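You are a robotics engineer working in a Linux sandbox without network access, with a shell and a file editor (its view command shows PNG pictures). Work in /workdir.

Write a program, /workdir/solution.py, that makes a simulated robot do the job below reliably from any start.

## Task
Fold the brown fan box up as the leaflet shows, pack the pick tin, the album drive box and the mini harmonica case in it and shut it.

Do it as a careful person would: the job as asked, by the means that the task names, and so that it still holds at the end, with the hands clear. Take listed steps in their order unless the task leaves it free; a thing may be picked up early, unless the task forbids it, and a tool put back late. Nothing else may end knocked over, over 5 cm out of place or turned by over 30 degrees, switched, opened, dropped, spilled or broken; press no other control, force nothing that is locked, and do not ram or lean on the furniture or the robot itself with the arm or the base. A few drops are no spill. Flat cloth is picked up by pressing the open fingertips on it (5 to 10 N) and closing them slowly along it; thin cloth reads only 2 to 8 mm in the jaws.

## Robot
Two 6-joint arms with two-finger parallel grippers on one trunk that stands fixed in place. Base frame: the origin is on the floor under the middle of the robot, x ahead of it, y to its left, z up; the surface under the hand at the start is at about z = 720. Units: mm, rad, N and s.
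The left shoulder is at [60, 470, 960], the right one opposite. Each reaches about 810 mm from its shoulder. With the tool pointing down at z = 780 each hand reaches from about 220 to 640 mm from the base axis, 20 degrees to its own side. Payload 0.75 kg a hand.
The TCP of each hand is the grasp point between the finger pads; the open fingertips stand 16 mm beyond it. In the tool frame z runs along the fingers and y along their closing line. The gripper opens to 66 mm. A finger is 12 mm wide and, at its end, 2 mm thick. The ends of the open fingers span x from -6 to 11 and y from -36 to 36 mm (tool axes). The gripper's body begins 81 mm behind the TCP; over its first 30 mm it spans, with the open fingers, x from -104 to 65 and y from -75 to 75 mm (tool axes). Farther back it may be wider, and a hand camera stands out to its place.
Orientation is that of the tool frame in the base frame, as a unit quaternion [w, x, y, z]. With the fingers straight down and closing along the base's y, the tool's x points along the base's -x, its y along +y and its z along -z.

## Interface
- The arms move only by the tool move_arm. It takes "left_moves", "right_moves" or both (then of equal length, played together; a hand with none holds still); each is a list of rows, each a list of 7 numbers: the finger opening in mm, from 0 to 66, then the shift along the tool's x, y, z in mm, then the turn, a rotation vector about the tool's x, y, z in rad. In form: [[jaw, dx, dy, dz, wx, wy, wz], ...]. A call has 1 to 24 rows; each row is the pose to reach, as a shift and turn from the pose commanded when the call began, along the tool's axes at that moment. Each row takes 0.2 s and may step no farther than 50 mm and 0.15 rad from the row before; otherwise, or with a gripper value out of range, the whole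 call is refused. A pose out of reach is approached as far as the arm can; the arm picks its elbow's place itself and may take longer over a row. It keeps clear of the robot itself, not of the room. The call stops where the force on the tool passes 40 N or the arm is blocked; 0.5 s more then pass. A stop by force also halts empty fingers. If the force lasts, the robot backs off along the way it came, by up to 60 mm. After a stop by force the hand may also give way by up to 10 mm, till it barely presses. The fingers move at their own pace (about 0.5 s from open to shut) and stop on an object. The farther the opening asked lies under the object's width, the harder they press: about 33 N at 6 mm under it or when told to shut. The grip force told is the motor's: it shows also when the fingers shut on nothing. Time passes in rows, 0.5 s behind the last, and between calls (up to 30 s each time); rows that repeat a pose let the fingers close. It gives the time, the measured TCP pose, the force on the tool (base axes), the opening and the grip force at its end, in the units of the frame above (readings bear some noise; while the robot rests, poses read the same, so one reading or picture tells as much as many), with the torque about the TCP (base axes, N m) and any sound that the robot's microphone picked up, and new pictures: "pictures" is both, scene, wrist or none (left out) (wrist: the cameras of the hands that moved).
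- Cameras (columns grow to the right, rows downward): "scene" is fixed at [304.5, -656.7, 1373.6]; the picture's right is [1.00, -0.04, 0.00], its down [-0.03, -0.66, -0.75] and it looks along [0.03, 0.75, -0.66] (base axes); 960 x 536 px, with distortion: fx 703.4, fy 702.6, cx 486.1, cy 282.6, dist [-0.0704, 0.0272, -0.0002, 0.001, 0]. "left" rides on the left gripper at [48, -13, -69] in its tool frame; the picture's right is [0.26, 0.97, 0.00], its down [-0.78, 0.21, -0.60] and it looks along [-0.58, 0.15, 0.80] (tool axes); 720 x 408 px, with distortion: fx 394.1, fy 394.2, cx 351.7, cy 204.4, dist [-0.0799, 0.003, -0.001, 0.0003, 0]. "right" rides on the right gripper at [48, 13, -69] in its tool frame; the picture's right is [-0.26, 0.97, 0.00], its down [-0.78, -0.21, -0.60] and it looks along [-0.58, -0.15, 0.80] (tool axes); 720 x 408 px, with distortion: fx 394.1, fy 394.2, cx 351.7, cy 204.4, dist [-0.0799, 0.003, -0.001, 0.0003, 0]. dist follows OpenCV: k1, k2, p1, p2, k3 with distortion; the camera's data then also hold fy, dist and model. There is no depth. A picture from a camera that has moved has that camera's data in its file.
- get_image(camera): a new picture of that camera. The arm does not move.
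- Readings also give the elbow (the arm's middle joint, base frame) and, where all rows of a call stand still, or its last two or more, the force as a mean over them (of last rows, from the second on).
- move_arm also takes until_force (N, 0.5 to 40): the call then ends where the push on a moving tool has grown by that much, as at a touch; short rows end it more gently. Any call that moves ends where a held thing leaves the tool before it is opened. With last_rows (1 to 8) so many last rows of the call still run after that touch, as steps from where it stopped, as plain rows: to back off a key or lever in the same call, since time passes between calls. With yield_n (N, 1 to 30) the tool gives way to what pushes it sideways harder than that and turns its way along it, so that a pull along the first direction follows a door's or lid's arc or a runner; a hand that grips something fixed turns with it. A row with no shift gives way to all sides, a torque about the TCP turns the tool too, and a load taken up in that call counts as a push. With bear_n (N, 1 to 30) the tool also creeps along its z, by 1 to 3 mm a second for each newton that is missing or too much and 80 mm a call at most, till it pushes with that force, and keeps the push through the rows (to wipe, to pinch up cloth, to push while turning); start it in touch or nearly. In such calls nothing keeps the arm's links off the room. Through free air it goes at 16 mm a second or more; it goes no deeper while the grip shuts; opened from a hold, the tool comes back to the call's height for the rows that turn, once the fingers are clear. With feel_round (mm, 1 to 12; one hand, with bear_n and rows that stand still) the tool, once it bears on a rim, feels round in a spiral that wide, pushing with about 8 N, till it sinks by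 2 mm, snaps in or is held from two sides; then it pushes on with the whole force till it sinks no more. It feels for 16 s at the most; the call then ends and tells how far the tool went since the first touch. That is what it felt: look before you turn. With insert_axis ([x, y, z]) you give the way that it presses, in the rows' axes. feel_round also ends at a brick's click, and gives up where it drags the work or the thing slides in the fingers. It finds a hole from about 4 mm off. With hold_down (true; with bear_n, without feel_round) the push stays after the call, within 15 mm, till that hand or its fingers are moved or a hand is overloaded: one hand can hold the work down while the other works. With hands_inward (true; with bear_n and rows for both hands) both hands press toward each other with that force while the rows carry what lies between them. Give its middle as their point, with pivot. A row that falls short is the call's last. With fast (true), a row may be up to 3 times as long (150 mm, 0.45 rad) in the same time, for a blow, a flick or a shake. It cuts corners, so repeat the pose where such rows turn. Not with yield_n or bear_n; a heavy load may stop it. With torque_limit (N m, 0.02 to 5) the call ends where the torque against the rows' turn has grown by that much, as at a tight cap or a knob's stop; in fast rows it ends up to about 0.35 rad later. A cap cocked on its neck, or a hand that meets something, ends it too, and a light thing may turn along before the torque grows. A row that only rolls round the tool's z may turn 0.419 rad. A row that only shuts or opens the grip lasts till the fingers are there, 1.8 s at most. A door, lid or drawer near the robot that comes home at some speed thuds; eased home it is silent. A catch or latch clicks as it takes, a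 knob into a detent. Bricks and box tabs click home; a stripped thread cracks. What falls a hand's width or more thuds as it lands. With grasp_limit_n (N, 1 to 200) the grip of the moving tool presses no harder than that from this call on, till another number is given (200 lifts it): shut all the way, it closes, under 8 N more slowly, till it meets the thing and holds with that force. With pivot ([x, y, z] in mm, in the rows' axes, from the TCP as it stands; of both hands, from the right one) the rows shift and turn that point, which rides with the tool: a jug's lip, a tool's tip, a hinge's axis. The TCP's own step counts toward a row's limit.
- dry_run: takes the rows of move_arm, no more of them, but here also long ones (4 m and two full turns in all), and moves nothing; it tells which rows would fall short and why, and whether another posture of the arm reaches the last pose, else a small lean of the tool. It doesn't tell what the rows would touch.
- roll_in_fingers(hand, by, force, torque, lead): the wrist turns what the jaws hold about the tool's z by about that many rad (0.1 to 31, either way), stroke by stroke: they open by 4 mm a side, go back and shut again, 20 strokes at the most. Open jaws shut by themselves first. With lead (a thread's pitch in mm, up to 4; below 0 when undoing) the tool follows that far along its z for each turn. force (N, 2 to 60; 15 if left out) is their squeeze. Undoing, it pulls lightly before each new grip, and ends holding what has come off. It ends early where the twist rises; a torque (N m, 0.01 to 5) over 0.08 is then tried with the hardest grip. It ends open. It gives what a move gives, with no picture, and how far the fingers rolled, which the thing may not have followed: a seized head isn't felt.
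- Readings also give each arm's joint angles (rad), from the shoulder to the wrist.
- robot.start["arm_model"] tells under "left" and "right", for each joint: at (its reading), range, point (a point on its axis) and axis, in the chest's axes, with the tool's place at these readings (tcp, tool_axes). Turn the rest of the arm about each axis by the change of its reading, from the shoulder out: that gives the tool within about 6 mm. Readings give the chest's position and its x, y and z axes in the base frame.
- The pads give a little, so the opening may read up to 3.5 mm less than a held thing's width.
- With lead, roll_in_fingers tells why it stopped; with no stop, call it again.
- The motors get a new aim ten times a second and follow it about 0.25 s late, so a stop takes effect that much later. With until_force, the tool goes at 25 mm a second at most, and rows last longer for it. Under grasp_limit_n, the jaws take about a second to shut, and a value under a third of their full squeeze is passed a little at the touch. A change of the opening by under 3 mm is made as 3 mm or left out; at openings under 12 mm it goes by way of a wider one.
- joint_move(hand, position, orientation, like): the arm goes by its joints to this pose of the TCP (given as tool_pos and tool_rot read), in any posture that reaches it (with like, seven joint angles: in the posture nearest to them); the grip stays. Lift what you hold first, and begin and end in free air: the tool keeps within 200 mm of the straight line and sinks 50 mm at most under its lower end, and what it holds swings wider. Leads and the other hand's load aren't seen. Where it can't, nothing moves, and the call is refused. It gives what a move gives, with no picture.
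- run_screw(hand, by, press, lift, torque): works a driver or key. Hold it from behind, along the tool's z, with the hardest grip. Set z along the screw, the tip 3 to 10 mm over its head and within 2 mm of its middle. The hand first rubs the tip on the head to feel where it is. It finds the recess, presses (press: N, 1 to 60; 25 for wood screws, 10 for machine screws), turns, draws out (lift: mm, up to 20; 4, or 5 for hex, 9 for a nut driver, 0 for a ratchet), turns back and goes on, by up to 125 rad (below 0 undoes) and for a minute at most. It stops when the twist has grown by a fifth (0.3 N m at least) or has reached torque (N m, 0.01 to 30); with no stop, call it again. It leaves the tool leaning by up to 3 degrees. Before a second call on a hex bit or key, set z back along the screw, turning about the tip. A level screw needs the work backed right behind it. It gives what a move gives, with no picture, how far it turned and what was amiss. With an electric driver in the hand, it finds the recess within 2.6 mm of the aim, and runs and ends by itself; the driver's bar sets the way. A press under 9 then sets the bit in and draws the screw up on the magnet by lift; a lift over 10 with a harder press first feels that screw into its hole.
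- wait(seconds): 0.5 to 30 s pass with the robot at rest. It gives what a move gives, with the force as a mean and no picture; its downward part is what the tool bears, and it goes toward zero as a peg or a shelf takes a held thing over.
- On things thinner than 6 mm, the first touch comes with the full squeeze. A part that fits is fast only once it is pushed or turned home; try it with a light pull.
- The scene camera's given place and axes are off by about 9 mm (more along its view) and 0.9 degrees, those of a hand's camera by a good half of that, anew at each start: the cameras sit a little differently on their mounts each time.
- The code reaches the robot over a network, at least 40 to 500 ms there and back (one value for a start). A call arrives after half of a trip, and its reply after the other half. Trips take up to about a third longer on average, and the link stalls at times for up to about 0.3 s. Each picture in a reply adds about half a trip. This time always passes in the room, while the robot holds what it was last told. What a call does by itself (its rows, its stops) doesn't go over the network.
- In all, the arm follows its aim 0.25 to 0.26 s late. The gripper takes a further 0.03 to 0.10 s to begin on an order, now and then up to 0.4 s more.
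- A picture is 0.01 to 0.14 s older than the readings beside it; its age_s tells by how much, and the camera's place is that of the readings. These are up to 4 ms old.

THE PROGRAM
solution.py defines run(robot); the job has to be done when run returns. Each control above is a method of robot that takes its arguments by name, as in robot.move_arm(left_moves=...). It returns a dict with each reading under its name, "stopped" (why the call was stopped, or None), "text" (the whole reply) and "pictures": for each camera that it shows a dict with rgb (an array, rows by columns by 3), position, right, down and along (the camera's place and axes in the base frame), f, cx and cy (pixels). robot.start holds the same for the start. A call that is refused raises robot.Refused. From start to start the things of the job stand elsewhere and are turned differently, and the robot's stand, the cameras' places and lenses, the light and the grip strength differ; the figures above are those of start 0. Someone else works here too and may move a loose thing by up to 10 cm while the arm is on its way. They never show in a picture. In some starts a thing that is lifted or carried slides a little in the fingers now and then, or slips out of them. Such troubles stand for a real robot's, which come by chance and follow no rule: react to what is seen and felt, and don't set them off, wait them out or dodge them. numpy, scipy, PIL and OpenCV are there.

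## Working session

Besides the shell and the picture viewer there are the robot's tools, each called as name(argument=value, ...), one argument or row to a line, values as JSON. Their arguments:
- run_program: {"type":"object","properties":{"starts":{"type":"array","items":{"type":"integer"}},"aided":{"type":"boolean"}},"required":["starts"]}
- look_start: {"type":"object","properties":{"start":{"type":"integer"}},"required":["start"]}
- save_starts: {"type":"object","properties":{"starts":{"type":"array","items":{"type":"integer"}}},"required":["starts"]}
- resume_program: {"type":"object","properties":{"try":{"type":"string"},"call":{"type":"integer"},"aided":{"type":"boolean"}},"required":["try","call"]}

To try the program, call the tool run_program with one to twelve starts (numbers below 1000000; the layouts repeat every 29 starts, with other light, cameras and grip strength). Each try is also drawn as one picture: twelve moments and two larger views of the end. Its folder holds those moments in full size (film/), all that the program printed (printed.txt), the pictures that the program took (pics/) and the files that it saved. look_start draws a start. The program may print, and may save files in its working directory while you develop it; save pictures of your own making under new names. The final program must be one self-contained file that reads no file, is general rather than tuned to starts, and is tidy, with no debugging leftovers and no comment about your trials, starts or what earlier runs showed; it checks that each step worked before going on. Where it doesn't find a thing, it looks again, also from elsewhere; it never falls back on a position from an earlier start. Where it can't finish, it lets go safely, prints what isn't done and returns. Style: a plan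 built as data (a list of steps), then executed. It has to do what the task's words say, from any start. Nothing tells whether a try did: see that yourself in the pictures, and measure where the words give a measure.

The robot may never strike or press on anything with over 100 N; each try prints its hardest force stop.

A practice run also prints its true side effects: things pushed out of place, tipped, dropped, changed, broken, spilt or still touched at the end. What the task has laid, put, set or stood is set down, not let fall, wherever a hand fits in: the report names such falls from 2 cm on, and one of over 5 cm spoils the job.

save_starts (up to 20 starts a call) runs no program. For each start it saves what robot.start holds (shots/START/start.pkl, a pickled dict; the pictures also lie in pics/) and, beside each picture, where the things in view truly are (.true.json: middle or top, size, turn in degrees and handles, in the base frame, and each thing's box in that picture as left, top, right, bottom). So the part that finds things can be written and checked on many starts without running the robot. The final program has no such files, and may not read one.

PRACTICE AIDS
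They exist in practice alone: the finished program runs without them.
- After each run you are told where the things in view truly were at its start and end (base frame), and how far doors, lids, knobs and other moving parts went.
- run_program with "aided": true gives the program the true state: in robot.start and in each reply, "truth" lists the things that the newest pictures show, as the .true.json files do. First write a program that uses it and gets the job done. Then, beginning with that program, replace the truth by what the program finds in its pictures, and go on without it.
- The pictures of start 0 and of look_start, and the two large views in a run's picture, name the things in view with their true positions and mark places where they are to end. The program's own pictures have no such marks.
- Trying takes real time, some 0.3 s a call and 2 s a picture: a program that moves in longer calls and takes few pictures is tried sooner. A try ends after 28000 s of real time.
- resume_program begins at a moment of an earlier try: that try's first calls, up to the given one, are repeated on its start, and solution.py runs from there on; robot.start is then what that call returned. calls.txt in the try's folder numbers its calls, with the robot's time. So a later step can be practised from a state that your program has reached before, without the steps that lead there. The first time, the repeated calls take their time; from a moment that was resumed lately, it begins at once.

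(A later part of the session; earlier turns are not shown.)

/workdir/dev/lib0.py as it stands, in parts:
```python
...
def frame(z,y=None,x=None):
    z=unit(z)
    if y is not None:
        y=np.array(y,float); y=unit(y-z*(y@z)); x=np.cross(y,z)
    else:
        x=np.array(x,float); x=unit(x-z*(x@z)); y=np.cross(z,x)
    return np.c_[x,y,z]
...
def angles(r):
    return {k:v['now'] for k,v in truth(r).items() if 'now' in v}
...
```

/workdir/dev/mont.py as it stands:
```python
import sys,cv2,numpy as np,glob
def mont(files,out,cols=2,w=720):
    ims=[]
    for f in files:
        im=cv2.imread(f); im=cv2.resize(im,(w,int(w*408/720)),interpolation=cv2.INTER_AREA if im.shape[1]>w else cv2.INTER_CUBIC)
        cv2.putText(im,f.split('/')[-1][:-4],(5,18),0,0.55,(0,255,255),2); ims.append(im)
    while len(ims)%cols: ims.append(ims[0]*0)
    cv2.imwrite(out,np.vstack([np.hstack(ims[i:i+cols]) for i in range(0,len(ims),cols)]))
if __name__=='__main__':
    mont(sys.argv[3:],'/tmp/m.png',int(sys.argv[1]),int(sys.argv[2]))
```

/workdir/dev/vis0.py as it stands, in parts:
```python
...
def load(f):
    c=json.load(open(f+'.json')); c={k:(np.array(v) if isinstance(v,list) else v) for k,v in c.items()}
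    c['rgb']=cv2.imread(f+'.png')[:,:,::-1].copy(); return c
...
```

```bash
mkdir -p /workdir/src; cd /workdir/src; cat > a_geom.py <<'E'
import cv2
import numpy as np
from scipy.spatial.transform import Rotation

HANDS = ("left", "right")
SIDE = {"left": -1, "right": 1}
TABLE = 720.0
EX, EY, EZ = np.eye(3)


class Failed(Exception):
    """A step could not be done."""


# ---------------------------------------------------------------- geometry

def vec(*v):
    return np.array(v, float)


def unit(v):
    return np.asarray(v, float) / np.linalg.norm(v)


def sind(a):
    return np.sin(np.radians(a))


def cosd(a):
    return np.cos(np.radians(a))


def turn(rotvec):
    return cv2.Rodrigues(np.asarray(rotvec, float))[0]


def turn_of(R):
    return Rotation.from_matrix(R).as_rotvec()


def rot_y(a):
    c, s = np.cos(a), np.sin(a)
    return np.array([[c, 0, s], [0, 1, 0], [-s, 0, c]])


def rot_z(a):
    c, s = np.cos(a), np.sin(a)
    return np.array([[c, -s, 0], [s, c, 0], [0, 0, 1]])


def pose(R=np.eye(3), p=(0, 0, 0)):
    T = np.eye(4)
    T[:3, :3], T[:3, 3] = R, p
    return T


def inverse(T):
    return pose(T[:3, :3].T, -T[:3, :3].T @ T[:3, 3])


def apply(T, points):
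    return np.asarray(points, float) @ T[:3, :3].T + T[:3, 3]


def nudge(x):
    """The pose for a small turn x[:3] and shift x[3:]."""
    return pose(turn(x[:3]), x[3:6])


def about(point, axis, degrees):
    R = turn(unit(axis) * np.radians(degrees))
    return pose(R, point - R @ point)


def aim(z, y):
    """Tool axes with the fingers along z, closing as nearly along y as can be."""
    z = unit(z)
    y = unit(np.asarray(y, float) - z * (z @ y))
    return np.c_[np.cross(y, z), y, z]


def between(A, B, u):
    R = A[:3, :3] @ turn(turn_of(A[:3, :3].T @ B[:3, :3]) * u)
    return pose(R, A[:3, 3] + (B[:3, 3] - A[:3, 3]) * u)


# -------------------------------------------------------------- kinematics

UPPER_ARM = vec(59.55, 0, 300)
FOREARM = 300.0
HAND = 199.7
REACH = 597.0
Q_LOW = vec(-3.0, -1.78, 0.06, -3.0, -1.8, -3.0)
Q_HIGH = vec(3.0, 1.2, 3.08, 3.0, 2.16, 3.0)
TIP = vec(5.5, 0, 16)


def shoulder(hand):
    return vec(60, -470 * SIDE[hand], 960)


def chain(hand, q):
    """The TCP's pose, and each joint's axis and a point on it."""
    s, S = SIDE[hand], shoulder(hand)
    R1 = rot_z(s * q[0])
    R2 = R1 @ rot_y(q[1])
    R3 = R2 @ rot_y(q[2])
    R4 = R3 @ rot_z(s * q[3])
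    R = R4 @ rot_y(q[4]) @ rot_z(s * q[5])
    E = S + R2 @ UPPER_ARM
    W = E + R3[:, 2] * FOREARM
    axes = np.array([s * EZ, R1[:, 1], R1[:, 1], s * R3[:, 2], R4[:, 1], s * R[:, 2]])
    return pose(R, W + R[:, 2] * HAND), axes, np.array([S, S, E, W, W, W])


def joints_for(hand, T, reach=REACH):
    """Elbow-up joint angles for a TCP pose; None where it is out of reach."""
    s = SIDE[hand]
    d = T[:3, 3] - T[:3, 2] * HAND - shoulder(hand)
    far, upper = np.linalg.norm(d), np.linalg.norm(UPPER_ARM)
    if not 170 < far < reach:
        return None
    heading, slope = np.arctan2(d[1], d[0]), np.arccos(d[2] / far)
    a = np.arccos((upper ** 2 + far ** 2 - FOREARM ** 2) / (2 * upper * far))
    b = np.arccos((FOREARM ** 2 + far ** 2 - upper ** 2) / (2 * FOREARM * far))
    q2 = slope - a - np.arctan2(UPPER_ARM[0], UPPER_ARM[2])
    M = (rot_z(heading) @ rot_y(slope + b)).T @ T[:3, :3]
    q = vec(s * heading, q2, slope + b - q2, s * np.arctan2(M[1, 2], M[0, 2]),
            np.arccos(np.clip(M[2, 2], -1, 1)), s * np.arctan2(M[2, 1], -M[2, 0]))
    return q if np.all(q > Q_LOW) and np.all(q < Q_HIGH) else None


def read_joints(reply, hand):
    return np.array(reply[hand + "_joint angles"], float)[[0, 1, 3, 4, 5, 6]]


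E
cat > b_box.py <<'E'
# ----------------------------------------------------------------- the box
# Box frame: origin on the table under the middle of the floor, x to the box's right,
# y toward the lid, z up. Panels are given as they lie in the flat blank.

CARD = 2.2


def mirrored(half):
    return half + [(-x, y) for x, y in half[::-1]]


def panel_table():
    """name: (parent, point on the crease, the crease's axis, outline)."""
    table = {
        "floor": (None, None, None, mirrored([(86.5, -69), (86.5, 69)])),
        "front": ("floor", (0, -69), -EX, mirrored([(87.2, -117), (87.2, -69)])),
        "top": ("front", (0, -117), -EX, mirrored([(83.4, -124), (83.4, -117)])),
        "inner": ("top", (0, -124), -EX, mirrored(
            [(29.5, -168.5), (31, -171.3), (63, -171.3), (64.3, -168.5), (81.2, -168.5), (83.4, -124)])),
        "back": ("floor", (0, 69), EX, mirrored([(86, 69), (86, 117)])),
        "lid": ("back", (0, 117), EX, mirrored([(82, 117), (82, 122.3), (83, 239.1), (83, 245.4)])),
        "flap": ("lid", (0, 245.4), EX, mirrored([(77.4, 245.4), (66, 285)])),
    }
    pairs = {
        "side": ("floor", (86.5, 0), -EY, [(86.5, -65.7), (134.5, -65.7), (134.5, 65.7), (86.5, 65.7)]),
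        "front ear": ("side", (0, -65.7), -EX,
                      [(89.4, -124.3), (123.1, -124.3), (133, -104.3), (133, -65.7), (89.4, -65.7)]),
        "back ear": ("side", (0, 65.7), EX, [(89.4, 65.7), (133, 65.7), (133, 100.5), (123, 120), (89.4, 120)]),
        "wing": ("lid", (82, 0), -EY, [(82, 122.3), (90, 124.3), (98, 129.7), (106, 138.6), (114, 150.6),
                                       (122.5, 166.3), (122.5, 223.1), (83, 239.1)]),
    }
    for s, mark in ((1, "+"), (-1, "-")):
        for name, (parent, (x, y), axis, outline) in pairs.items():
            table[name + mark] = (parent + mark if parent in pairs else parent, (s * x, y),
                                  axis * (1, s, 1), [(s * x, y) for x, y in outline[::s]])
    return table


PANELS = panel_table()
CREASES = [name for name in PANELS if name != "floor"]
SLOTS = [[(x, -64.2), (x, -60), (x + 37, -60), (x + 37, -64.2)] for x in (-65.6, 28.6)]


def panel_poses(angles):
    """Where each panel is in the box frame, for crease angles in degrees."""
    poses = {"floor": np.eye(4)}
    for name in CREASES:
        parent, point, axis, _ = PANELS[name]
        poses[name] = poses[parent] @ about(vec(*point, CARD / 2), axis, angles.get(name, 0.0))
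    return poses


def edge_samples(step=3.0):
    """Points along the panels' outlines: panel, place, outward normal, and whether the edge is a cut one."""
    polygons = {name: np.array(p[3], np.float32) for name, p in PANELS.items()}
    out = []
    for name, outline in [(n, p[3]) for n, p in PANELS.items()] + [("floor", slot) for slot in SLOTS]:
        corners = np.array(outline, float)
        for a, b in zip(corners, np.roll(corners, -1, 0)):
            length = np.linalg.norm(b - a)
            if length < 4.1:
                continue
            d = (b - a) / length
            normal, count = vec(d[1], -d[0]), max(1, int((length - 3) / step))
            for u in 1.5 + (length - 3) * (np.arange(count) + 0.5) / count:
                beyond = tuple(a + d * u + normal * 0.8)
                cut = all(cv2.pointPolygonTest(poly, beyond, False) < 0
                          for other, poly in polygons.items() if other != name)
                out.append((list(PANELS).index(name), *(a + d * u), *normal, cut))
    out = np.array(out)
    flat = np.zeros((len(out), 1))
    return out[:, 0].astype(int), np.c_[out[:, 1:3], flat], np.c_[out[:, 3:5], flat], out[:, 5] > 0


EDGE_PANEL, EDGE_POINT, EDGE_NORMAL, EDGE_CUT = edge_samples()


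E
cat > c_vis.py <<'E'
# ------------------------------------------------------------------ vision

MOUNT = {"left": pose(turn([-0.5431, -0.4181, 1.2643]), [48.3, -12.9, -69.2]),
         "right": pose(turn([-0.4483, -0.5825, 1.7589]), [48.3, 12.9, -69.2])}


class Picture:
    """A picture with its lens, and the joint readings that go with it."""

    def __init__(self, reply, camera):
        data = reply["pictures"][camera]
        self.camera, self.rgb = camera, np.asarray(data["rgb"])
        self.focal = vec(data["f"], data.get("fy", data["f"]))
        self.centre = vec(data["cx"], data["cy"])
        self.dist = np.asarray(data.get("dist", np.zeros(5)), float)
        u, _, v = np.linalg.svd(np.c_[data["right"], data["down"], data["along"]])
        self.stated = pose(u @ v, data["position"])
        self.q = read_joints(reply, camera) if camera in HANDS else None
        self.width = reply[camera + "_width"] if camera in HANDS else None
        self.smooth = cv2.GaussianBlur(self.rgb.astype(np.float32), (0, 0), 0.7)

    def project(self, points):
        """Pixels of points in the camera's frame; those far outside the view land outside the picture."""
        z = np.maximum(points[..., 2], 1e-3)
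        x, y = np.clip(points[..., 0] / z, -1.5, 1.5), np.clip(points[..., 1] / z, -1.0, 1.0)
        k1, k2, p1, p2, k3 = self.dist
        r = x * x + y * y
        k = 1 + r * (k1 + r * (k2 + r * k3))
        return np.stack([x * k + 2 * p1 * x * y + p2 * (r + 2 * x * x),
                         y * k + p1 * (r + 2 * y * y) + 2 * p2 * x * y], -1) * self.focal + self.centre

    def sample(self, uv, image=None):
        uv = uv.astype(np.float32)
        return cv2.remap(self.smooth if image is None else image, uv[..., 0], uv[..., 1], cv2.INTER_LINEAR,
                         borderMode=cv2.BORDER_CONSTANT, borderValue=(np.nan,) * 4)

    def normals(self, points, along, outward):
        """Pixels of edge points and the edges' outward normals there; all given in the camera's frame."""
        uv = self.project(points)
        t = self.project(points + along * 0.5) - uv
        n = np.c_[t[:, 1], -t[:, 0]] / (np.linalg.norm(t, axis=1)[:, None] + 1e-9)
        return uv, n * np.sign(((self.project(points + outward * 0.5) - uv) * n).sum(1))[:, None]

    def find_edges(self, uv, n, span, score):
        """The best edge within span pixels along each normal. score rates the colour profiles:
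        it is given a function that tells the colours so many pixels outside the candidate."""
        margin = 18
        s = np.arange(-2 * span - margin, 2 * span + margin + 1) * 0.5
        profile = self.sample(uv[:, None] + n[:, None] * s[None, :, None])
        index = np.arange(margin, len(s) - margin)
        strength, valid = score(lambda px: profile[:, index + int(2 * px)])
        strength = np.nan_to_num(strength)
        rating = np.where(valid, strength, 0) * (1 - 0.3 * (s[index] / span) ** 2)
        best, rows = rating.argmax(1), np.arange(len(uv))
        found = (rating[rows, best] > 10) & (best > 0) & (best < len(index) - 1)
        best = np.clip(best, 1, len(index) - 2)
        a, b, c = (strength[rows, best + k] for k in (-1, 0, 1))
        fine = np.clip(0.5 * (a - c) / np.minimum(a - 2 * b + c, -1e-6), -1, 1)
        return found, uv + n * (s[index][best] + 0.5 * fine)[:, None]


def redness(rgb):
    return np.log((rgb[..., 0] + 4) / (rgb[..., 1] + 4))


def is_card(rgb):
    yellowness = np.log((rgb[..., 1] + 4) / (rgb[..., 2] + 4))
    return (redness(rgb) > 0.1) & (rgb[..., 0] > 55) & (yellowness < 0.62) & (yellowness > 0.1)


def is_table(rgb):
    return (redness(rgb) < -0.08) & (rgb[..., 1] > 36) & (rgb[..., 1] > rgb[..., 2] * 0.95)


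def card_to_table(at):
    outside = np.any([is_table(at(px)) for px in (2, 4, 6, 8.5)], 0)
    return at(-1)[..., 0] - at(1)[..., 0], is_card(at(-2.5)) & outside


def finger_to_card(at):
    return at(1)[..., 0] - at(-1)[..., 0], is_card(at(3)) & (at(-3)[..., 0] < 0.55 * at(3)[..., 0])


def robust_fit(residuals, x, information, centre, scale, steps=3):
    """Gauss-Newton steps on Cauchy-weighted residuals with a Gaussian prior. Gives x and its information."""
    delta = 1e-3 / np.sqrt(np.diag(information))
    r = residuals(x)
    J = np.array([(residuals(x + d * e) - r) / d for d, e in zip(delta, np.eye(len(x)))]).T
    start, base = x, r
    for _ in range(steps * 3):
        r = base + J @ (x - start)
        w = 0.25 / (scale ** 2 + r ** 2)
        total = information + (J.T * w) @ J
        x = x - np.linalg.solve(total, J.T @ (w * r) + information @ (x - centre))
    return x, total


def finger_outline(width):
    """Points on the fingers' outlines near their tips, with the edges' directions and outward sides."""
    points, along, outward = [], [], []
    for s in (-1, 1):
        near, far = vec(10.5, s * width / 2, 16), vec(0.7, s * width / 2, 16)
        edges = [(far, near - far, EZ, np.linspace(0.15, 0.85, 12)),
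                 (far, vec(-0.18, 0, -1), -EX, np.linspace(2, 26, 12)),
                 (near + (0, s * 1.45, 0), vec(0.23, s * 0.29, -1), vec(1, s, 0), np.linspace(3, 22, 10))]
        for origin, direction, side, steps in edges:
            points += [origin + direction * u for u in steps]
            along += [unit(direction)] * len(steps)
            outward += [side] * len(steps)
    return np.array(points), np.array(along), np.array(outward)


def fit_fingers(pictures):
    """The pose of a hand's camera in the frame of its fingertips, from pictures of the fingers over card."""
    hand = pictures[0].camera
    x, information = np.zeros(6), np.diag(1 / vec(0.012, 0.012, 0.012, 5, 5, 5) ** 2)

    def to_camera(x):
        return inverse(MOUNT[hand] @ nudge(x))

    for span in (70, 50, 30, 16, 8, 4, 3):
        T, seen = to_camera(x), []
        for picture in pictures:
            points, along, outward = finger_outline(picture.width)
            uv, n = picture.normals(apply(T, points), along @ T[:3, :3].T, outward @ T[:3, :3].T)
            found, edge = picture.find_edges(uv, n, span, finger_to_card)
            seen.append((points[found], edge[found], n[found]))
        points, edge, n = (np.concatenate(part) for part in zip(*seen))
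        if len(points) < 40:
            return None

        def residuals(x):
            return ((pictures[0].project(apply(to_camera(x), points)) - edge) * n).sum(1)

        x, _ = robust_fit(residuals, x, information, 0, span / 5)
    if np.median(np.abs(residuals(x))) > 1.2:
        return None
    return pose(p=-TIP) @ MOUNT[hand] @ nudge(x)


class Estimate:
    """What is known of the box's place, the arms' joint offsets and the cameras' mounts, with its spread."""
    BOX, SCENE = slice(0, 3), slice(3, 9)
    ARM = {"left": slice(9, 27), "right": slice(27, 45)}
    ARM_SPREAD = [0.02, 0.025, 0.025, 0.05, 0.04, 0.04] + [0.004] * 3 + [2.5] * 3 + [0.02] * 3 + [5] * 3

    def __init__(self):
        self.x = np.zeros(45)
        self.spread = np.diag(np.r_[12, 12, 0.03, [0.012] * 3, [7] * 3, self.ARM_SPREAD * 2] ** 2)
        self.camera_at_tip = {hand: pose(p=-TIP) @ MOUNT[hand] for hand in HANDS}

    def box(self, x=None):
        x = self.x if x is None else x
        return pose(rot_z(x[2]), [x[0], x[1], TABLE])

    def loosen_box(self, shift, degrees):
        self.spread[self.BOX, self.BOX] += np.diag(vec(shift, shift, np.radians(degrees)) ** 2)

    def arm_terms(self, hand, x=None):
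        a = (self.x if x is None else x)[self.ARM[hand]]
        middle = vec(380, 0, TABLE)
        return a[:6], pose(p=middle) @ nudge(a[6:12]) @ pose(p=-middle), MOUNT[hand] @ nudge(a[12:])

    def hand_camera(self, hand, q, x=None):
        offsets, base, mount = self.arm_terms(hand, x)
        return base @ chain(hand, q + offsets)[0] @ mount

    def camera(self, picture, x=None):
        if picture.camera in HANDS:
            return self.hand_camera(picture.camera, picture.q, x)
        return picture.stated @ nudge((self.x if x is None else x)[self.SCENE])

    def tip(self, hand, q):
        return self.hand_camera(hand, q) @ inverse(self.camera_at_tip[hand])

    def joints(self, hand, tip, reach=REACH):
        offsets, base, mount = self.arm_terms(hand)
        q = joints_for(hand, inverse(base) @ tip @ self.camera_at_tip[hand] @ inverse(mount), reach)
        return None if q is None or np.any(np.abs(q - offsets)[3:] > 3.02) else q - offsets

    def see_flat(self, picture, spans=(40, 30, 20, 12, 8, 5, 3), keep=True):
        """Take in a picture of the flat blank. Gives the number of edge points that fit."""
        points = EDGE_POINT[EDGE_CUT] + EZ * CARD
        outward = EDGE_NORMAL[EDGE_CUT]
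        along = np.cross(outward, EZ)
        wobble = vec(0.006, 0.006, 0.004, 0.8, 0.8, 0.8) * (1 if picture.camera in HANDS else 0.1)
        centre = np.r_[self.x, np.zeros(6)]
        information = np.diag(np.r_[np.zeros(45), 1 / wobble ** 2])
        information[:45, :45] = np.linalg.inv(self.spread)

        def to_camera(x):
            return inverse(self.camera(picture, x) @ nudge(x[45:])) @ self.box(x)

        x = centre
        for span in spans:
            T = to_camera(x)
            uv, n = picture.normals(apply(T, points), along @ T[:3, :3].T, outward @ T[:3, :3].T)
            found, edge = picture.find_edges(uv, n, span, card_to_table)
            if found.sum() < 15:
                return 0

            def residuals(x):
                return ((picture.project(apply(to_camera(x), points[found])) - edge[found]) * n[found]).sum(1)

            x, total = robust_fit(residuals, x, information, centre, span / 5)
        self.last = (x[45:], found.sum(), np.median(np.abs(residuals(x))), (x - centre) @ information @ (x - centre), to_camera(x))
        if keep:
            self.x, self.spread = x[:45], np.linalg.inv(total)[:45, :45]
        return int((np.abs(residuals(x)) < 1.5).sum())


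E
cd ../dev; cat > cal2.py <<'E'
import pickle,sys,time
for f in('a_geom','b_box','c_vis'): exec(open(f'../src/{f}.py').read())
np.set_printoptions(precision=2,suppress=True,linewidth=220)
for s,B in((12,(422,25,-159)),(17,(441.5,90,8))):
    D=pickle.load(open(f'../runs/005_start{s}/log.pkl','rb')); E=Estimate(); E.x[:3]=B[0]+5,B[1]-5,np.radians(B[2]+1)
    print(E.see_flat(Picture(D['scene'],'scene')),E.last[:4],E.x[:9])
    for h in HANDS:
        P=[Picture(x['r'],h) for x in D['log'] if x['h']==h and h in x['r'].get('pictures',{})]
        for sub in(P[:5],P[5:10],P):
            E.camera_at_tip[h]=fit_fingers(sub); M=inverse(pose(p=-TIP)@MOUNT[h])@E.camera_at_tip[h]; print(h,np.degrees(turn_of(M[:3,:3])),M[:3,3],inverse(E.camera_at_tip[h])[:3,3])
        for p in P:
            t=time.time(); T0=inverse(E.box())@E.tip(h,p.q); n=E.see_flat(p); T1=inverse(E.last[4])@inverse(E.camera_at_tip[h])
            print(n,E.last[1],round(E.last[2],2),round(E.last[3],1),'pred err',(T1-T0)[:3,3],round(time.time()-t,2))
    print(E.x[:2],np.degrees(E.x[2])); print(E.x[9:].reshape(6,6))
    pickle.dump((E.x,E.spread,E.camera_at_tip),open(f'cal{s}.pkl','wb'))
E
python3 cal2.py | head -80
```

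```text
414 (array([-0.,  0., -0., -0., -0., -0.]), np.int64(414), np.float64(0.13956535638649625), np.float64(3.130399855269665)) [420.92  25.7   -2.77  -0.01   0.    -0.01  -1.73  -4.46  -2.06]
left [ 0.24 -1.23 -0.19] [ 1.66  6.42 -1.82] [  2.01 -20.92  96.93]
left [ 0.26 -1.29 -0.21] [ 1.77  6.43 -1.78] [  2.01 -20.9   96.9 ]
left [ 0.24 -1.36 -0.22] [ 1.89  6.41 -1.81] [  2.   -20.92  96.92]
134 134 0.22 2.5 pred err [ 0.58 -3.5  -0.63] 0.07
115 115 0.13 2.4 pred err [11.45 -5.63 -2.78] 0.07
108 109 0.13 4.0 pred err [1.9  4.93 0.53] 0.07
133 135 0.23 3.8 pred err [ 1.37  1.2  -1.13] 0.07
128 130 0.17 2.6 pred err [ 0.45  0.7  -1.25] 0.07
184 184 0.15 7.4 pred err [ 2.23  2.26 -0.73] 0.07
92 100 0.4 4.3 pred err [-0.61  1.    1.37] 0.07
140 158 0.25 4.8 pred err [-1.3   1.63 -0.4 ] 0.07
138 138 0.18 1.9 pred err [-0.59  0.92 -0.71] 0.07
109 109 0.19 2.5 pred err [-0.63  1.32 -0.91] 0.07
136 137 0.18 2.5 pred err [-1.19  0.83 -0.37] 0.07
146 148 0.2 3.5 pred err [-0.27  1.1  -0.16] 0.07
77 82 0.16 1.7 pred err [0.35 0.4  1.28] 0.07
103 106 0.27 0.9 pred err [-0.33 -0.34 -0.25] 0.06
125 127 0.27 3.3 pred err [ 0.19 -0.09  0.87] 0.07
112 115 0.27 4.0 pred err [-0.13 -0.11  0.74] 0.07
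140 145 0.32 4.0 pred err [-0.06  0.82  1.25] 0.07
80 87 0.27 2.0 pred err [-0.13  0.81 -0.63] 0.06
130 130 0.19 3.7 pred err [-0.63  1.12 -0.28] 0.07
170 170 0.24 5.8 pred err [0.34 0.98 1.58] 0.07
145 147 0.3 1.8 pred err [-0.88  0.39 -0.07] 0.07
136 137 0.23 0.4 pred err [ 0.32 -0.57 -0.17] 0.07
226 226 0.19 7.6 pred err [0.36 1.48 0.53] 0.07
93 94 0.28 0.2 pred err [0.15 0.41 0.13] 0.06
78 79 0.32 1.7 pred err [0.06 0.53 0.92] 0.07
148 148 0.23 1.1 pred err [ 0.58  0.01 -0.53] 0.07
64 65 0.12 0.6 pred err [-0.5  -0.26 -0.03] 0.06
112 114 0.29 6.8 pred err [ 0.48 -1.3   1.55] 0.07
119 127 0.27 0.7 pred err [-0.3   0.52 -0.13] 0.07
130 134 0.31 0.9 pred err [-0.03 -0.49 -0.66] 0.07
right [0.08 0.68 0.04] [-7.31  6.02 -1.9 ] [  4.62 -20.89  97.02]
right [0.08 0.77 0.05] [-7.46  6.03 -1.9 ] [  4.62 -20.9   97.02]
right [0.11 0.82 0.05] [-7.55  6.09 -1.89] [  4.63 -20.9   97.03]
142 143 0.13 0.6 pred err [-1.58  1.78  5.54] 0.07
97 97 0.19 6.7 pred err [-0.13  2.34 -7.88] 0.07
119 119 0.12 0.9 pred err [ 1.6   1.68 -1.03] 0.07
64 64 0.3 1.3 pred err [-0.05  0.78  0.75] 0.07
66 67 0.26 1.0 pred err [ 0.46  0.68 -0.46] 0.07
126 130 0.13 2.7 pred err [ 0.04 -1.26  0.43] 0.07
68 70 0.19 1.2 pred err [1.28 0.39 0.02] 0.06
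34 35 0.14 0.3 pred err [-0.55  0.04  0.35] 0.06
110 111 0.28 2.4 pred err [ 0.96 -1.33  0.87] 0.07
121 122 0.2 1.4 pred err [ 0.93 -0.22  0.35] 0.07
33 33 0.15 1.1 pred err [-0.49  0.03  1.06] 0.06
73 73 0.17 2.7 pred err [-0.25  1.53 -0.47] 0.06
85 85 0.22 2.1 pred err [ 0.52  0.87 -0.02] 0.07
104 104 0.14 1.2 pred err [ 0.07 -0.42 -0.79] 0.07
93 93 0.12 0.1 pred err [-0.16 -0.01 -0.14] 0.07
151 151 0.21 1.3 pred err [0.05 0.19 0.38] 0.07
111 121 0.38 1.1 pred err [ 0.59  0.53 -0.54] 0.07
56 56 0.3 0.8 pred err [-0.17  0.65  0.03] 0.07
125 127 0.11 2.7 pred err [ 0.19 -0.67  0.44] 0.07
111 112 0.19 1.5 pred err [ 0.48 -0.24  0.44] 0.07
122 122 0.16 3.9 pred err [-0.54  1.84  0.16] 0.07
102 106 0.25 2.1 pred err [-0.07  0.26 -1.15] 0.07
92 94 0.15 0.6 pred err [-0.04 -0.17 -0.34] 0.07
111 115 0.19 3.0 pred err [ 0.01 -1.1  -0.74] 0.07
88 88 0.25 0.5 pred err [ 0.04 -0.16 -0.4 ] 0.07
123 124 0.23 4.4 pred err [-0.73 -1.53 -0.4 ] 0.07
85 85 0.11 0.5 pred err [-0.12 -0.04 -0.11] 0.07
63 70 0.25 3.8 pred err [0.19 1.07 0.39] 0.07
76 79 0.23 1.4 pred err [-0.58  0.56 -0.46] 0.06
65 66 0.24 1.1 pred err [-0.42  0.26 -0.59] 0.06
[422.35  25.58] -158.769614346615
[[ 0.01  0.01 -0.01 -0.04  0.01 -0.05]
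 [-0.    0.    0.   -0.07 -1.45  0.67]
 [-0.01  0.    0.01 -1.58  7.52 -0.33]
 [ 0.01  0.01 -0.01 -0.01 -0.   -0.02]
 [-0.   -0.   -0.   -0.09  1.5   0.49]
 [-0.01  0.    0.   -4.78  6.98 -1.07]]
382 (array([-0.,  0., -0., -0.,  0.,  0.]), np.int64(382), np.float64(0.08738685143160635), np.float64(1.513935837824564)) [447.86  80.54   0.14  -0.     0.    -0.01  -1.44   2.77   5.58]
left [ 0.58 -0.83 -0.77] [ 5.54 -1.14  0.83] [ -2.48 -12.87  94.39]
left [ 0.59 -0.55 -0.75] [ 5.03 -1.15  0.86] [ -2.43 -12.83  94.34]
left [ 0.59 -1.02 -0.8 ] [ 5.9  -1.12  0.8 ] [ -2.51 -12.88  94.43]
85 85 0.29 1.8 pred err [ 4.09 -6.59 -0.4 ] 0.07
112 113 0.14 4.0 pred err [ 5.28 -3.62  0.94] 0.07
```

```bash
cd /workdir/src; cat > d_move.py <<'E'
# ------------------------------------------------------------------ motion

STIFFNESS = vec(43, 265, 227, 78, 37, 10.4) * 1000      # N mm per rad
FRICTION = vec(0.002, 0.015, 0.007, 0.002, 0.002, 0.002)  # rad by which a moving joint trails


def sag(q):
    """How far gravity pulls each joint off its command."""
    upper, fore = np.sin(q[1] + 0.196), np.sin(q[1] + q[2])
    return vec(0, 0.015 * upper + 0.0105 * fore, 0.0088 * fore, 0, 0, 0)


def quaternion(R):
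    x, y, z, w = Rotation.from_matrix(R).as_quat()
    return [float(w), float(x), float(y), float(z)]


class Way:
    """A waypoint: the fingertips' pose, the opening, the force that they are to exert, and mm per row on the way."""

    def __init__(self, tip, jaw=None, push=(0, 0, 0), pace=25.0):
        self.tip, self.jaw, self.push, self.pace = tip, jaw, np.asarray(push, float), pace


class Arm:
    """One arm's commanded state."""

    def __init__(self, name, reply):
        self.name = name
        self.q = read_joints(reply, name)
        self.command = chain(name, self.q)[0]
        self.jaw = 66.0
        self.push = np.zeros(3)
        self.drag = np.zeros(6)
        self.trim = np.zeros(6)

    def command_for(self, q, push):
        """The TCP command that brings the soft joints to q while they exert push."""
        self.drag = np.clip(self.drag + (q - self.q) / 0.002, -1, 1)
        self.q, self.push = q, push
        T, axes, points = chain(self.name, q)
        torque = np.cross(axes, apply(T, TIP) - points) @ push
        self.q_command = q - sag(q) + FRICTION * self.drag + torque / STIFFNESS + self.trim
        return chain(self.name, self.q_command)[0]


class Rig:
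    """The robot, moved in true coordinates."""

    def __init__(self, robot):
        self.robot, self.reply = robot, robot.start
        self.known = Estimate()
        self.arms = {hand: Arm(hand, robot.start) for hand in HANDS}

    def tip(self, hand):
        """Where the fingertips are."""
        return self.known.tip(hand, read_joints(self.reply, hand))

    def goal(self, hand):
        """Where the fingertips were told to be."""
        return self.known.tip(hand, self.arms[hand].q)

    def swing(self, hand, q):
        """Go by the joints, through free air."""
        arm = self.arms[hand]
        arm.trim = np.zeros(6)
        arm.command = arm.command_for(q, np.zeros(3))
        self.reply = self.robot.joint_move(
            hand=hand, position=arm.command[:3, 3].tolist(), orientation=quaternion(arm.command[:3, :3]),
            like=np.insert(q, 2, 0).tolist())

    def steps(self, hand, ways):
        """Rows (joints, opening, push) along straight lines through the waypoints."""
        arm = self.arms[hand]
        at, q, jaw, push, rows = self.goal(hand), arm.q, arm.jaw, arm.push, []
        for way in ways:
            angle = np.linalg.norm(turn_of(at[:3, :3].T @ way.tip[:3, :3]))
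            length = np.linalg.norm(way.tip[:3, 3] - at[:3, 3])
            count = int(max(length / way.pace, angle / min(0.13, way.pace * 0.015), 0.5) + 0.999)
            end_jaw = jaw if way.jaw is None else way.jaw
            for u in np.arange(1, count + 1) / count:
                q = self.known.joints(hand, between(at, way.tip, u))
                if q is None:
                    raise Failed(f"the {hand} hand cannot reach {np.round(way.tip[:3, 3])}")
                rows.append((q, jaw + (end_jaw - jaw) * u, push + (way.push - push) * u))
            at, jaw, push = way.tip, end_jaw, way.push
        return rows

    def play(self, rows, pictures="none", **options):
        """Play rows (joints, opening, push) of one hand or both."""
        count = max(len(r) for r in rows.values())
        commands = {hand: [] for hand in rows}
        for i in range(count):
            fresh = {}
            for hand, mine in rows.items():
                q, jaw, push = mine[min(i, len(mine) - 1)]
                before = commands[hand][-1][0] if commands[hand] else self.arms[hand].command
                fresh[hand] = before, self.arms[hand].command_for(q, push), jaw
            parts = int(max(max(np.linalg.norm((b - a)[:3, 3]) / 48, np.linalg.norm(turn_of(a[:3, :3].T @ b[:3, :3])) / 0.145)
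                            for a, b, _ in fresh.values())) + 1
            for hand, (a, b, jaw) in fresh.items():
                commands[hand] += [(between(a, b, (k + 1) / parts), jaw) for k in range(parts)]
        count = max(len(c) for c in commands.values())
        for first in range(0, count, 24):
            moves = {}
            for hand, mine in commands.items():
                arm, back = self.arms[hand], inverse(self.arms[hand].command)
                part = mine[first:first + 24]
                moves[hand + "_moves"] = [[float(jaw), *(back @ T)[:3, 3].tolist(), *turn_of((back @ T)[:3, :3]).tolist()]
                                          for T, jaw in part]
                arm.command, arm.jaw = part[-1]
            self.reply = self.robot.move_arm(pictures=pictures if first + 24 >= count else "none", **moves, **options)
            if self.reply["stopped"]:
                raise Failed(f"the arm was stopped: {self.reply['stopped']}")

    def move(self, pictures="none", **ways):
        self.play({hand: self.steps(hand, mine) for hand, mine in ways.items()}, pictures)


E
cd ../dev; cat > dbg.py <<'E'
import pickle,base64
np.set_printoptions(precision=1,suppress=True,linewidth=200)
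NAMES={'right side':'side+','left side':'side-','front wall':'front','wall top':'top','inner wall':'inner','back wall':'back','lid':'lid','lid flap':'flap','right lid wing':'wing+','left lid wing':'wing-','right front ear':'front ear+','left front ear':'front ear-','right back ear':'back ear+','left back ear':'back ear-'}
def truth(r):
    T={}
    for x in r.get('truth') or []: T.setdefault(x['name'].replace('brown fan box ',''),x)
    return T
def angles(r,thr=1.5):
    return {NAMES[k]:round(v['now']) for k,v in truth(r).items() if k in NAMES and abs(v['now'])>thr}
def boxpose(r):
    t=truth(r).get('brown fan box'); return t and (t['centre'],t['yaw'],t['tilt'])
def show(g,h,tag=''):
    B=inverse(g.known.box()); a=B@g.tip(h); b=B@g.goal(h); r=g.reply; arm=g.arms[h]
    print(tag,h[0],'t',r['time'],'tip',a[:3,3],'err',(a-b)[:3,3],'dq',((read_joints(r,h)-arm.q)*1e3).round().astype(int),'F',B[:3,:3]@r[h+'_ft_force'],'w',r[h+'_width'],angles(r),boxpose(r), [l for l in r['text'].split('\n') if 'sound' in l or 'hear' in l or 'click' in l])
def loadcal(g,s):
    g.known.x,g.known.spread,g.known.camera_at_tip=pickle.loads(base64.b64decode(s))
def savestate(g,name='state.pkl'):
    pickle.dump((g.known.__dict__,{h:a.__dict__ for h,a in g.arms.items()}),open(name,'wb'))
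PARK=vec(0.2,-0.3,1.9,0,1.4,0.2)
E
cat > mk.sh <<'E'
#!/bin/bash
# mk.sh experiment.py [cal.pkl]
cd /workdir/dev
cat ../src/[a-y]_*.py dbg.py > ../solution.py
[ -n "$2" ] && echo "CAL='$(base64 -w0 $2)'" >> ../solution.py
cat $1 >> ../solution.py
python3 -m py_compile ../solution.py
E
chmod +x mk.sh
cat > e4.py <<'E'
def run(robot):
    g=Rig(robot); loadcal(g,CAL); B=g.known.box()
    def P(p,R,off=(0,0,0)): return B@pose(R,vec(*p)-R@vec(*off))
    RL=aim([0.2,0.6,-1],[-1,0,0]); RR=aim([-0.45,-0.45,-1],[1,0,0])
    for R in (RL,RL@rot_z(np.pi)): print(g.known.joints('left',P((0,-35,100),R)))
    for R in (RR,RR@rot_z(np.pi)): print(g.known.joints('right',P((150,30,100),R)))
    g.swing('left',g.known.joints('left',P((0,-35,120),RL))); show(g,'left')
    g.move(left=[Way(P((0,-35,20),RL),0)]); show(g,'left')
    for z in (12,8,6,4,2): g.move(left=[Way(P((0,-35,z),RL),0)]); show(g,'left',z)
    for f in (5,10,15): g.move(left=[Way(P((0,-35,4),RL),0,(0,0,-f))]); show(g,'left',f)
    o=(0,33,0)
    g.swing('right',g.known.joints('right',P((150,30,120),RR,o))); show(g,'right')
    g.move(right=[Way(P((142,30,20),RR,o),66)],pictures='both'); show(g,'right')
    for z in (12,8,6,4,2,0): g.move(right=[Way(P((142,30,z),RR,o))]); show(g,'right',z)
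    r=robot.wait(seconds=3); g.reply=r; show(g,'right','wait')
    X=B[:3,0]
    for x,f in ((138,0),(134,1),(134,2),(134,3),(134,4)):
        g.move(right=[Way(P((x,30,1),RR,o),66,-X*f)],pictures='wrist' if f in(1,4) else 'none'); show(g,'right',(x,f))
    for a in (6,12,20,30,45,60):
        d=vec(cosd(a),0,sind(a)); g.move(right=[Way(P(vec(86.5,30,2)+48*d,RR,o),66,-B[:3,:3]@d*3,4)],pictures='wrist' if a in(12,45) else 'none'); show(g,'right',a)
    g.reply=robot.get_image(camera='scene'); 
E
./mk.sh e4.py cal12.pkl
```

```text
(no output)
```

run_program(
  starts=[12],
  aided=true,
)

```text
start 12: the program ran to its end; ended at 39 s after 31 calls; force stops 0; side effects: fan box is still touched; picture: runs/006_start12/film.png
truly, at the start (base frame, mm): brown fan box middle [422.0, 25.0, 721.0], turned -159.0 degrees; pick tin middle [321.0, -351.0, 732.0], turned -93.0 degrees; brown fan box inside top [422.0, 24.0, 723.0], turned -159.0 degrees; album drive box middle [395.0, -350.0, 733.0], turned -89.0 degrees; mini harmonica case middle [465.0, -349.0, 734.0], turned -85.0 degrees; merchandise tray middle [393.0, -350.0, 725.0], turned -89.0 degrees; folded tour t-shirt middle [431.0, -541.0, 772.0], turned -90.0 degrees; folded tour t-shirt middle [427.0, -539.0, 751.0], turned -89.0 degrees; folded tour t-shirt middle [427.0, -545.0, 730.0], turned -91.0 degrees; brown fan box right side middle [318.0, -15.0, 721.0], turned to 0.0 degrees (shut 90.0, open 0.0); brown fan box right front ear middle [284.0, 74.0, 721.0], turned to -0.0 degrees (shut 90.0, open 0.0); brown fan box right lid wing middle [395.0, -183.0, 721.0], turned to 0.0 degrees (shut 90.0, open 0.0); brown fan box right back ear middle [352.0, -101.0, 721.0],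 turned to 0.0 degrees (shut 90.0, open 0.0); brown fan box front wall middle [388.0, 112.0, 721.0], turned to -0.0 degrees (shut 90.0, open 0.0); brown fan box wall top middle [378.0, 138.0, 721.0], turned to -0.0 degrees (shut 90.0, open 0.0); brown fan box back wall middle [455.0, -62.0, 721.0], turned to -0.0 degrees (shut 90.0, open 0.0)
truly, at the end (base frame, mm): brown fan box middle [425.0, 28.0, 721.0], turned -157.0 degrees; brown fan box inside top [425.0, 26.0, 723.0], turned -157.0 degrees; album drive box middle [395.0, -350.0, 733.0], turned -89.0 degrees; mini harmonica case middle [465.0, -349.0, 734.0], turned -85.0 degrees; brown fan box front wall middle [389.0, 114.0, 722.0], turned to 0.0 degrees (shut 90.0, open 0.0); brown fan box wall top middle [378.0, 139.0, 722.0], turned to -0.0 degrees (shut 90.0, open 0.0); brown fan box right side middle [322.0, -15.0, 722.0], turned to 0.0 degrees (shut 90.0, open 0.0); brown fan box right back ear middle [358.0, -100.0, 722.0], turned to 0.0 degrees (shut 90.0, open 0.0); brown fan box inner wall middle [368.0, 164.0, 722.0], turned to -0.0 degrees (shut 90.0, open 0.0); brown fan box left side middle [527.0, 71.0, 722.0], turned to 0.1 degrees (shut 90.0, open 0.0); brown fan box left front ear middle [490.0, 158.0, 722.0], turned to 0.0 degrees (shut 90.0, open 0.0); brown fan box back wall middle [461.0, -58.0, 721.0], turned to 0.0 degrees (shut 90.0, open 0.0); brown fan box right front ear middle [286.0, 73.0, 722.0], turned to 0.0 degrees (shut 90.0, open 0.0); brown fan box right lid wing middle [403.0, -180.0, 721.0], turned to 0.0 degrees (shut 90.0, open 0.0); brown fan box left back ear middle [562.0, -15.0, 722.0], turned to 0.0 degrees (shut 90.0, open 0.0); brown fan box lid middle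 [495.0, -139.0, 721.0], turned to -0.0 degrees (shut 90.0, open 0.0)
truly, parts that move: brown fan box right side turns from 90 (shut) to 0 (open) degrees: 0 at the start, 0 to 0 on the way, 0 at the end; brown fan box right front ear turns from 90 (shut) to 0 (open) degrees: -0 at the start, -0 to -0 on the way, 0 at the end; brown fan box right lid wing turns from 90 (shut) to 0 (open) degrees: 0 at the start, 0 to 0 on the way, 0 at the end; brown fan box right back ear turns from 90 (shut) to 0 (open) degrees: 0 at the start, 0 to 0 on the way, 0 at the end; brown fan box front wall turns from 90 (shut) to 0 (open) degrees: -0 at the start, -0 to -0 on the way, 0 at the end; brown fan box wall top turns from 90 (shut) to 0 (open) degrees: -0 at the start, -0 to -0 on the way, -0 at the end; brown fan box back wall turns from 90 (shut) to 0 (open) degrees: -0 at the start, -0 to -0 on the way, 0 at the end; brown fan box inner wall turns from 90 (shut) to 0 (open) degrees: 0 at the start, 0 to 0 on the way, -0 at the end
  1.  -1.5] dq [ 0  3  1 -8 -2  3] F [3.9 3.6 4.7] w 65.9 {} ([422.0, 25.0, 721.0], -159.0, 0) []
6 r t 18.4 tip [112.   36.3  15.2] err [ 0.6  1.2 -2.3] dq [  0   4   2   9  -3 -13] F [3.  2.3 4.6] w 65.9 {} ([422.0, 25.0, 721.0], -159.0, 0) []
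4 r t 19.4 tip [112.3  36.6  13.1] err [ 0.8  1.4 -2.3] dq [  0   4   2   6  -3 -10] F [4.3 3.  4.5] w 65.9 {} ([422.0, 25.0, 721.0], -159.0, 0) []
2 r t 20.3 tip [110.5  36.1  14.2] err [-1.   1.   0.8] dq [ -2  -2   1  13  -1 -19] F [3.  3.1 6.3] w 65.9 {} ([422.0, 25.0, 721.0], -159.0, 0) []
0 r t 21.2 tip [110.1  36.   13.7] err [-1.4  0.9  2.3] dq [ -2  -5   2  13  -2 -19] F [ 8.8  8.  13.3] w 65.9 {} ([422.0, 25.0, 721.0], -159.0, 0) []
wait r t 25.0 tip [110.   35.9  13.8] err [-1.5  0.8  2.3] dq [ -2  -5   2  16  -2 -21] F [ 8.4  7.7 15.1] w 65.9 {} ([422.0, 25.0, 721.0], -159.0, 0) []
(138, 0) r t 25.9 tip [109.9  35.5  13. ] err [2.4 0.4 0.5] dq [-2 -5  6  6 10 -9] F [11.4  8.  14.6] w 65.9 {} ([422.0, 25.0, 721.0], -159.0, 0) []
(134, 1) r t 26.9 tip [106.7  33.7  12.9] err [ 3.3 -1.4  0.4] dq [ 4 -4  5 -4  6  6] F [14.1  7.3 16.4] w 65.9 {} ([422.0, 25.0, 721.0], -159.0, 0) []
(134, 2) r t 28.0 tip [104.2  33.8  13.8] err [ 0.7 -1.4  1.3] dq [ 2 -3  1  9  3 -5] F [10.8  4.6 11.9] w 65.9 {} ([422.0, 26.0, 721.0], -159.0, 0) []
(134, 3) r t 28.9 tip [101.8  35.   13.7] err [-1.6 -0.2  1.3] dq [-1 -1 -2 11 -1 -6] F [7.9 1.8 7.9] w 65.9 {} ([423.0, 27.0, 721.0], -158.0, 0) []
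(134, 4) r t 29.9 tip [100.4  36.1  13.2] err [-3.1  0.9  0.8] dq [ -3   1  -2  36  -6 -41] F [7.7 0.7 5.8] w 65.9 {} ([424.0, 28.0, 721.0], -157.0, 0) []
6 r t 31.1 tip [93.2 44.2 20.6] err [-10.5   9.    2.1] dq [-21   0  -4  16 -16 -22] F [-5.8 -3.5 -5.9] w 65.9 {} ([425.0, 28.0, 721.0], -157.0, 0) []
12 r t 32.3 tip [93.7 45.  23.9] err [-9.3  9.8  0.5] dq [-22   2  -3  -3 -12  -1] F [-1.7 -1.8 -5.7] w 65.9 {} ([425.0, 28.0, 721.0], -157.0, 0) []
20 r t 33.5 tip [92.4 44.3 30.1] err [-8.6  9.1  0.3] dq [-19   1   2  37 -20 -40] F [-0.1 -0.1 -4.9] w 65.9 {} ([425.0, 28.0, 721.0], -157.0, 0) []
30 r t 34.9 tip [90.6 43.4 36.7] err [-7.   8.2 -0.8] dq [-16   3   0 -11 -13   9] F [-0.5 -0.5 -4.9] w 65.9 {} ([425.0, 28.0, 721.0], -157.0, 0) []
45 r t 36.5 tip [86.5 40.9 45.4] err [-3.4  5.7 -1.9] dq [ -9   4   1 -22  -8  16] F [-1.1 -2.3 -5.5] w 65.9 {} ([425.0, 28.0, 721.0], -157.0, 0) []
60 r t 38.2 tip [78.8 39.5 52.8] err [-1.1  4.4 -2.2] dq [ -6   2   7   1 -11  -6] F [ 1.8 -0.1 -4.1] w 65.9 {} ([425.0, 28.0, 721.0], -157.0, 0) []
```

```bash
cd /workdir/runs; cat $(ls -d * | tail -1)/printed.txt
```

```text
[ 0.7  0.6  1.6  0.7  0.7 -1. ]
[0.7 0.5 1.7 0.7 0.6 2.2]
[ 1.   0.3  2.   0.4  0.2 -1.2]
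[1.  0.3 2.1 0.5 0.2 1.9]
 l t 2.4 tip [  0.4 -35.9 118.7] err [ 0.4 -0.9 -1.3] dq [ 0  2  0 -3  4  4] F [-4.4  8.  -2.6] w 65.9 {} ([422.0, 25.0, 721.0], -159.0, 0) []
 l t 3.9 tip [  0.4 -35.6  19.3] err [ 0.4 -0.6 -0.7] dq [ -1   3  -6 -10  10   5] F [ 2.6 -5.7  4. ] w 0.0 {} ([422.0, 25.0, 721.0], -159.0, 0) []
12 l t 4.8 tip [  0.  -35.7  10.8] err [ 0.  -0.7 -1.2] dq [-1  3 -3 -7  5  4] F [ 1.9 -4.5  2.8] w 0.0 {} ([422.0, 25.0, 721.0], -159.0, 0) []
8 l t 5.8 tip [ -0.6 -35.3   8. ] err [-0.6 -0.3  0. ] dq [ -1   0  -3 -10   3   8] F [ 1.7 -5.6  3.1] w 0.0 {} ([422.0, 25.0, 721.0], -159.0, 0) []
6 l t 6.8 tip [  0.2 -36.    4.7] err [ 0.2 -1.  -1.3] dq [-1  3 -2 -7  5  5] F [ 2.7 -4.7  4. ] w 0.0 {} ([422.0, 25.0, 721.0], -159.0, 0) []
4 l t 7.7 tip [ -0.2 -35.1   4.5] err [-0.2 -0.1  0.5] dq [-1  0 -3 -7  5  5] F [ 2.5 -5.4  5.1] w 0.0 {} ([422.0, 25.0, 721.0], -159.0, 0) []
2 l t 8.7 tip [ -1.2 -34.7   4.5] err [-1.2  0.3  2.5] dq [-3 -4 -2 -3  5  2] F [ 3.1 -6.8  7.6] w 0.0 {} ([422.0, 25.0, 721.0], -159.0, 0) []
5 l t 9.6 tip [ -1.7 -34.2   4.9] err [-1.7  0.8  0.9] dq [-3  1 -5  0  3 -2] F [-2.   4.5 -0.3] w 0.0 {} ([422.0, 24.0, 721.0], -159.0, 0) []
10 l t 10.5 tip [ -0.5 -34.5   4.1] err [-0.5  0.5  0.1] dq [ 1  0 -1 -3 -4  0] F [-2.8  7.   1.8] w 0.0 {} ([422.0, 24.0, 721.0], -159.0, 0) []
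15 l t 11.5 tip [ -0.9 -34.5   4. ] err [-0.9  0.5 -0. ] dq [ 1  0 -1 -5 -6  0] F [-1.9  4.5  5.1] w 0.0 {} ([422.0, 25.0, 721.0], -159.0, 0) []
 r t 13.5 tip [121.2  36.8 128.6] err [ 1.7  1.7 -2.8] dq [-2  3  2  1  7 -3] F [4.6 3.7 1.4] w 65.9 {} ([422.0, 25.0, 721.0], -159.0, 0) []
 r t 15.3 tip [112.8  35.9  29.8] err [ 1.3  0.8 -1.7] dq [ 0  2  2 -6  2  3] F [3.9 2.  4.2] w 65.9 {} ([422.0, 25.0, 721.0], -159.0, 0) []
12 r t 16.5 tip [113.   36.9  20.7] err [ 1.5  1.8 -2.8] dq [ 0  3  4  2 -2 -7] F [3.5 3.2 4.2] w 65.9 {} ([422.0, 25.0, 721.0], -159.0, 0) []
8 r t 17.5 tip [111.8  36.2  17.9] err [ 0.3  1.  -1.5] dq [ 0  3  1 -8 -2  3] F [3.9 3.6 4.7] w 65.9 {} ([422.0, 25.0, 721.0], -159.0, 0) []
6 r t 18.4 tip [112.   36.3  15.2] err [ 0.6  1.2 -2.3] dq [  0   4   2   9  -3 -13] F [3.  2.3 4.6] w 65.9 {} ([422.0, 25.0, 721.0], -159.0, 0) []
4 r t 19.4 tip [112.3  36.6  13.1] err [ 0.8  1.4 -2.3] dq [  0   4   2   6  -3 -10] F [4.3 3.  4.5] w 65.9 {} ([422.0, 25.0, 721.0], -159.0, 0) []
2 r t 20.3 tip [110.5  36.1  14.2] err [-1.   1.   0.8] dq [ -2  -2   1  13  -1 -19] F [3.  3.1 6.3] w 65.9 {} ([422.0, 25.0, 721.0], -159.0, 0) []
0 r t 21.2 tip [110.1  36.   13.7] err [-1.4  0.9  2.3] dq [ -2  -5   2  13  -2 -19] F [ 8.8  8.  13.3] w 65.9 {} ([422.0, 25.0, 721.0], -159.0, 0) []
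wait r t 25.0 tip [110.   35.9  13.8] err [-1.5  0.8  2.3] dq [ -2  -5   2  16  -2 -21] F [ 8.4  7.7 15.1] w 65.9 {} ([422.0, 25.0, 721.0], -159.0, 0) []
(138, 0) r t 25.9 tip [109.9  35.5  13. ] err [2.4 0.4 0.5] dq [-2 -5  6  6 10 -9] F [11.4  8.  14.6] w 65.9 {} ([422.0, 25.0, 721.0], -159.0, 0) []
(134, 1) r t 26.9 tip [106.7  33.7  12.9] err [ 3.3 -1.4  0.4] dq [ 4 -4  5 -4  6  6] F [14.1  7.3 16.4] w 65.9 {} ([422.0, 25.0, 721.0], -159.0, 0) []
(134, 2) r t 28.0 tip [104.2  33.8  13.8] err [ 0.7 -1.4  1.3] dq [ 2 -3  1  9  3 -5] F [10.8  4.6 11.9] w 65.9 {} ([422.0, 26.0, 721.0], -159.0, 0) []
(134, 3) r t 28.9 tip [101.8  35.   13.7] err [-1.6 -0.2  1.3] dq [-1 -1 -2 11 -1 -6] F [7.9 1.8 7.9] w 65.9 {} ([423.0, 27.0, 721.0], -158.0, 0) []
(134, 4) r t 29.9 tip [100.4  36.1  13.2] err [-3.1  0.9  0.8] dq [ -3   1  -2  36  -6 -41] F [7.7 0.7 5.8] w 65.9 {} ([424.0, 28.0, 721.0], -157.0, 0) []
6 r t 31.1 tip [93.2 44.2 20.6] err [-10.5   9.    2.1] dq [-21   0  -4  16 -16 -22] F [-5.8 -3.5 -5.9] w 65.9 {} ([425.0, 28.0, 721.0], -157.0, 0) []
12 r t 32.3 tip [93.7 45.  23.9] err [-9.3  9.8  0.5] dq [-22   2  -3  -3 -12  -1] F [-1.7 -1.8 -5.7] w 65.9 {} ([425.0, 28.0, 721.0], -157.0, 0) []
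20 r t 33.5 tip [92.4 44.3 30.1] err [-8.6  9.1  0.3] dq [-19   1   2  37 -20 -40] F [-0.1 -0.1 -4.9] w 65.9 {} ([425.0, 28.0, 721.0], -157.0, 0) []
30 r t 34.9 tip [90.6 43.4 36.7] err [-7.   8.2 -0.8] dq [-16   3   0 -11 -13   9] F [-0.5 -0.5 -4.9] w 65.9 {} ([425.0, 28.0, 721.0], -157.0, 0) []
45 r t 36.5 tip [86.5 40.9 45.4] err [-3.4  5.7 -1.9] dq [ -9   4   1 -22  -8  16] F [-1.1 -2.3 -5.5] w 65.9 {} ([425.0, 28.0, 721.0], -157.0, 0) []
60 r t 38.2 tip [78.8 39.5 52.8] err [-1.1  4.4 -2.2] dq [ -6   2   7   1 -11  -6] F [ 1.8 -0.1 -4.1] w 65.9 {} ([425.0, 28.0, 721.0], -157.0, 0) []
```

```bash
cd /workdir/runs/006_start12/pics; ls *.png; python3 ../../../dev/mont.py 2 900 $(ls *_right.png | tail -4)
```

```text
000_left.png
000_right.png
000_scene.png
014_right.png
014_scene.png
024_right.png
028_right.png
030_right.png
034_right.png
037_scene.png
```

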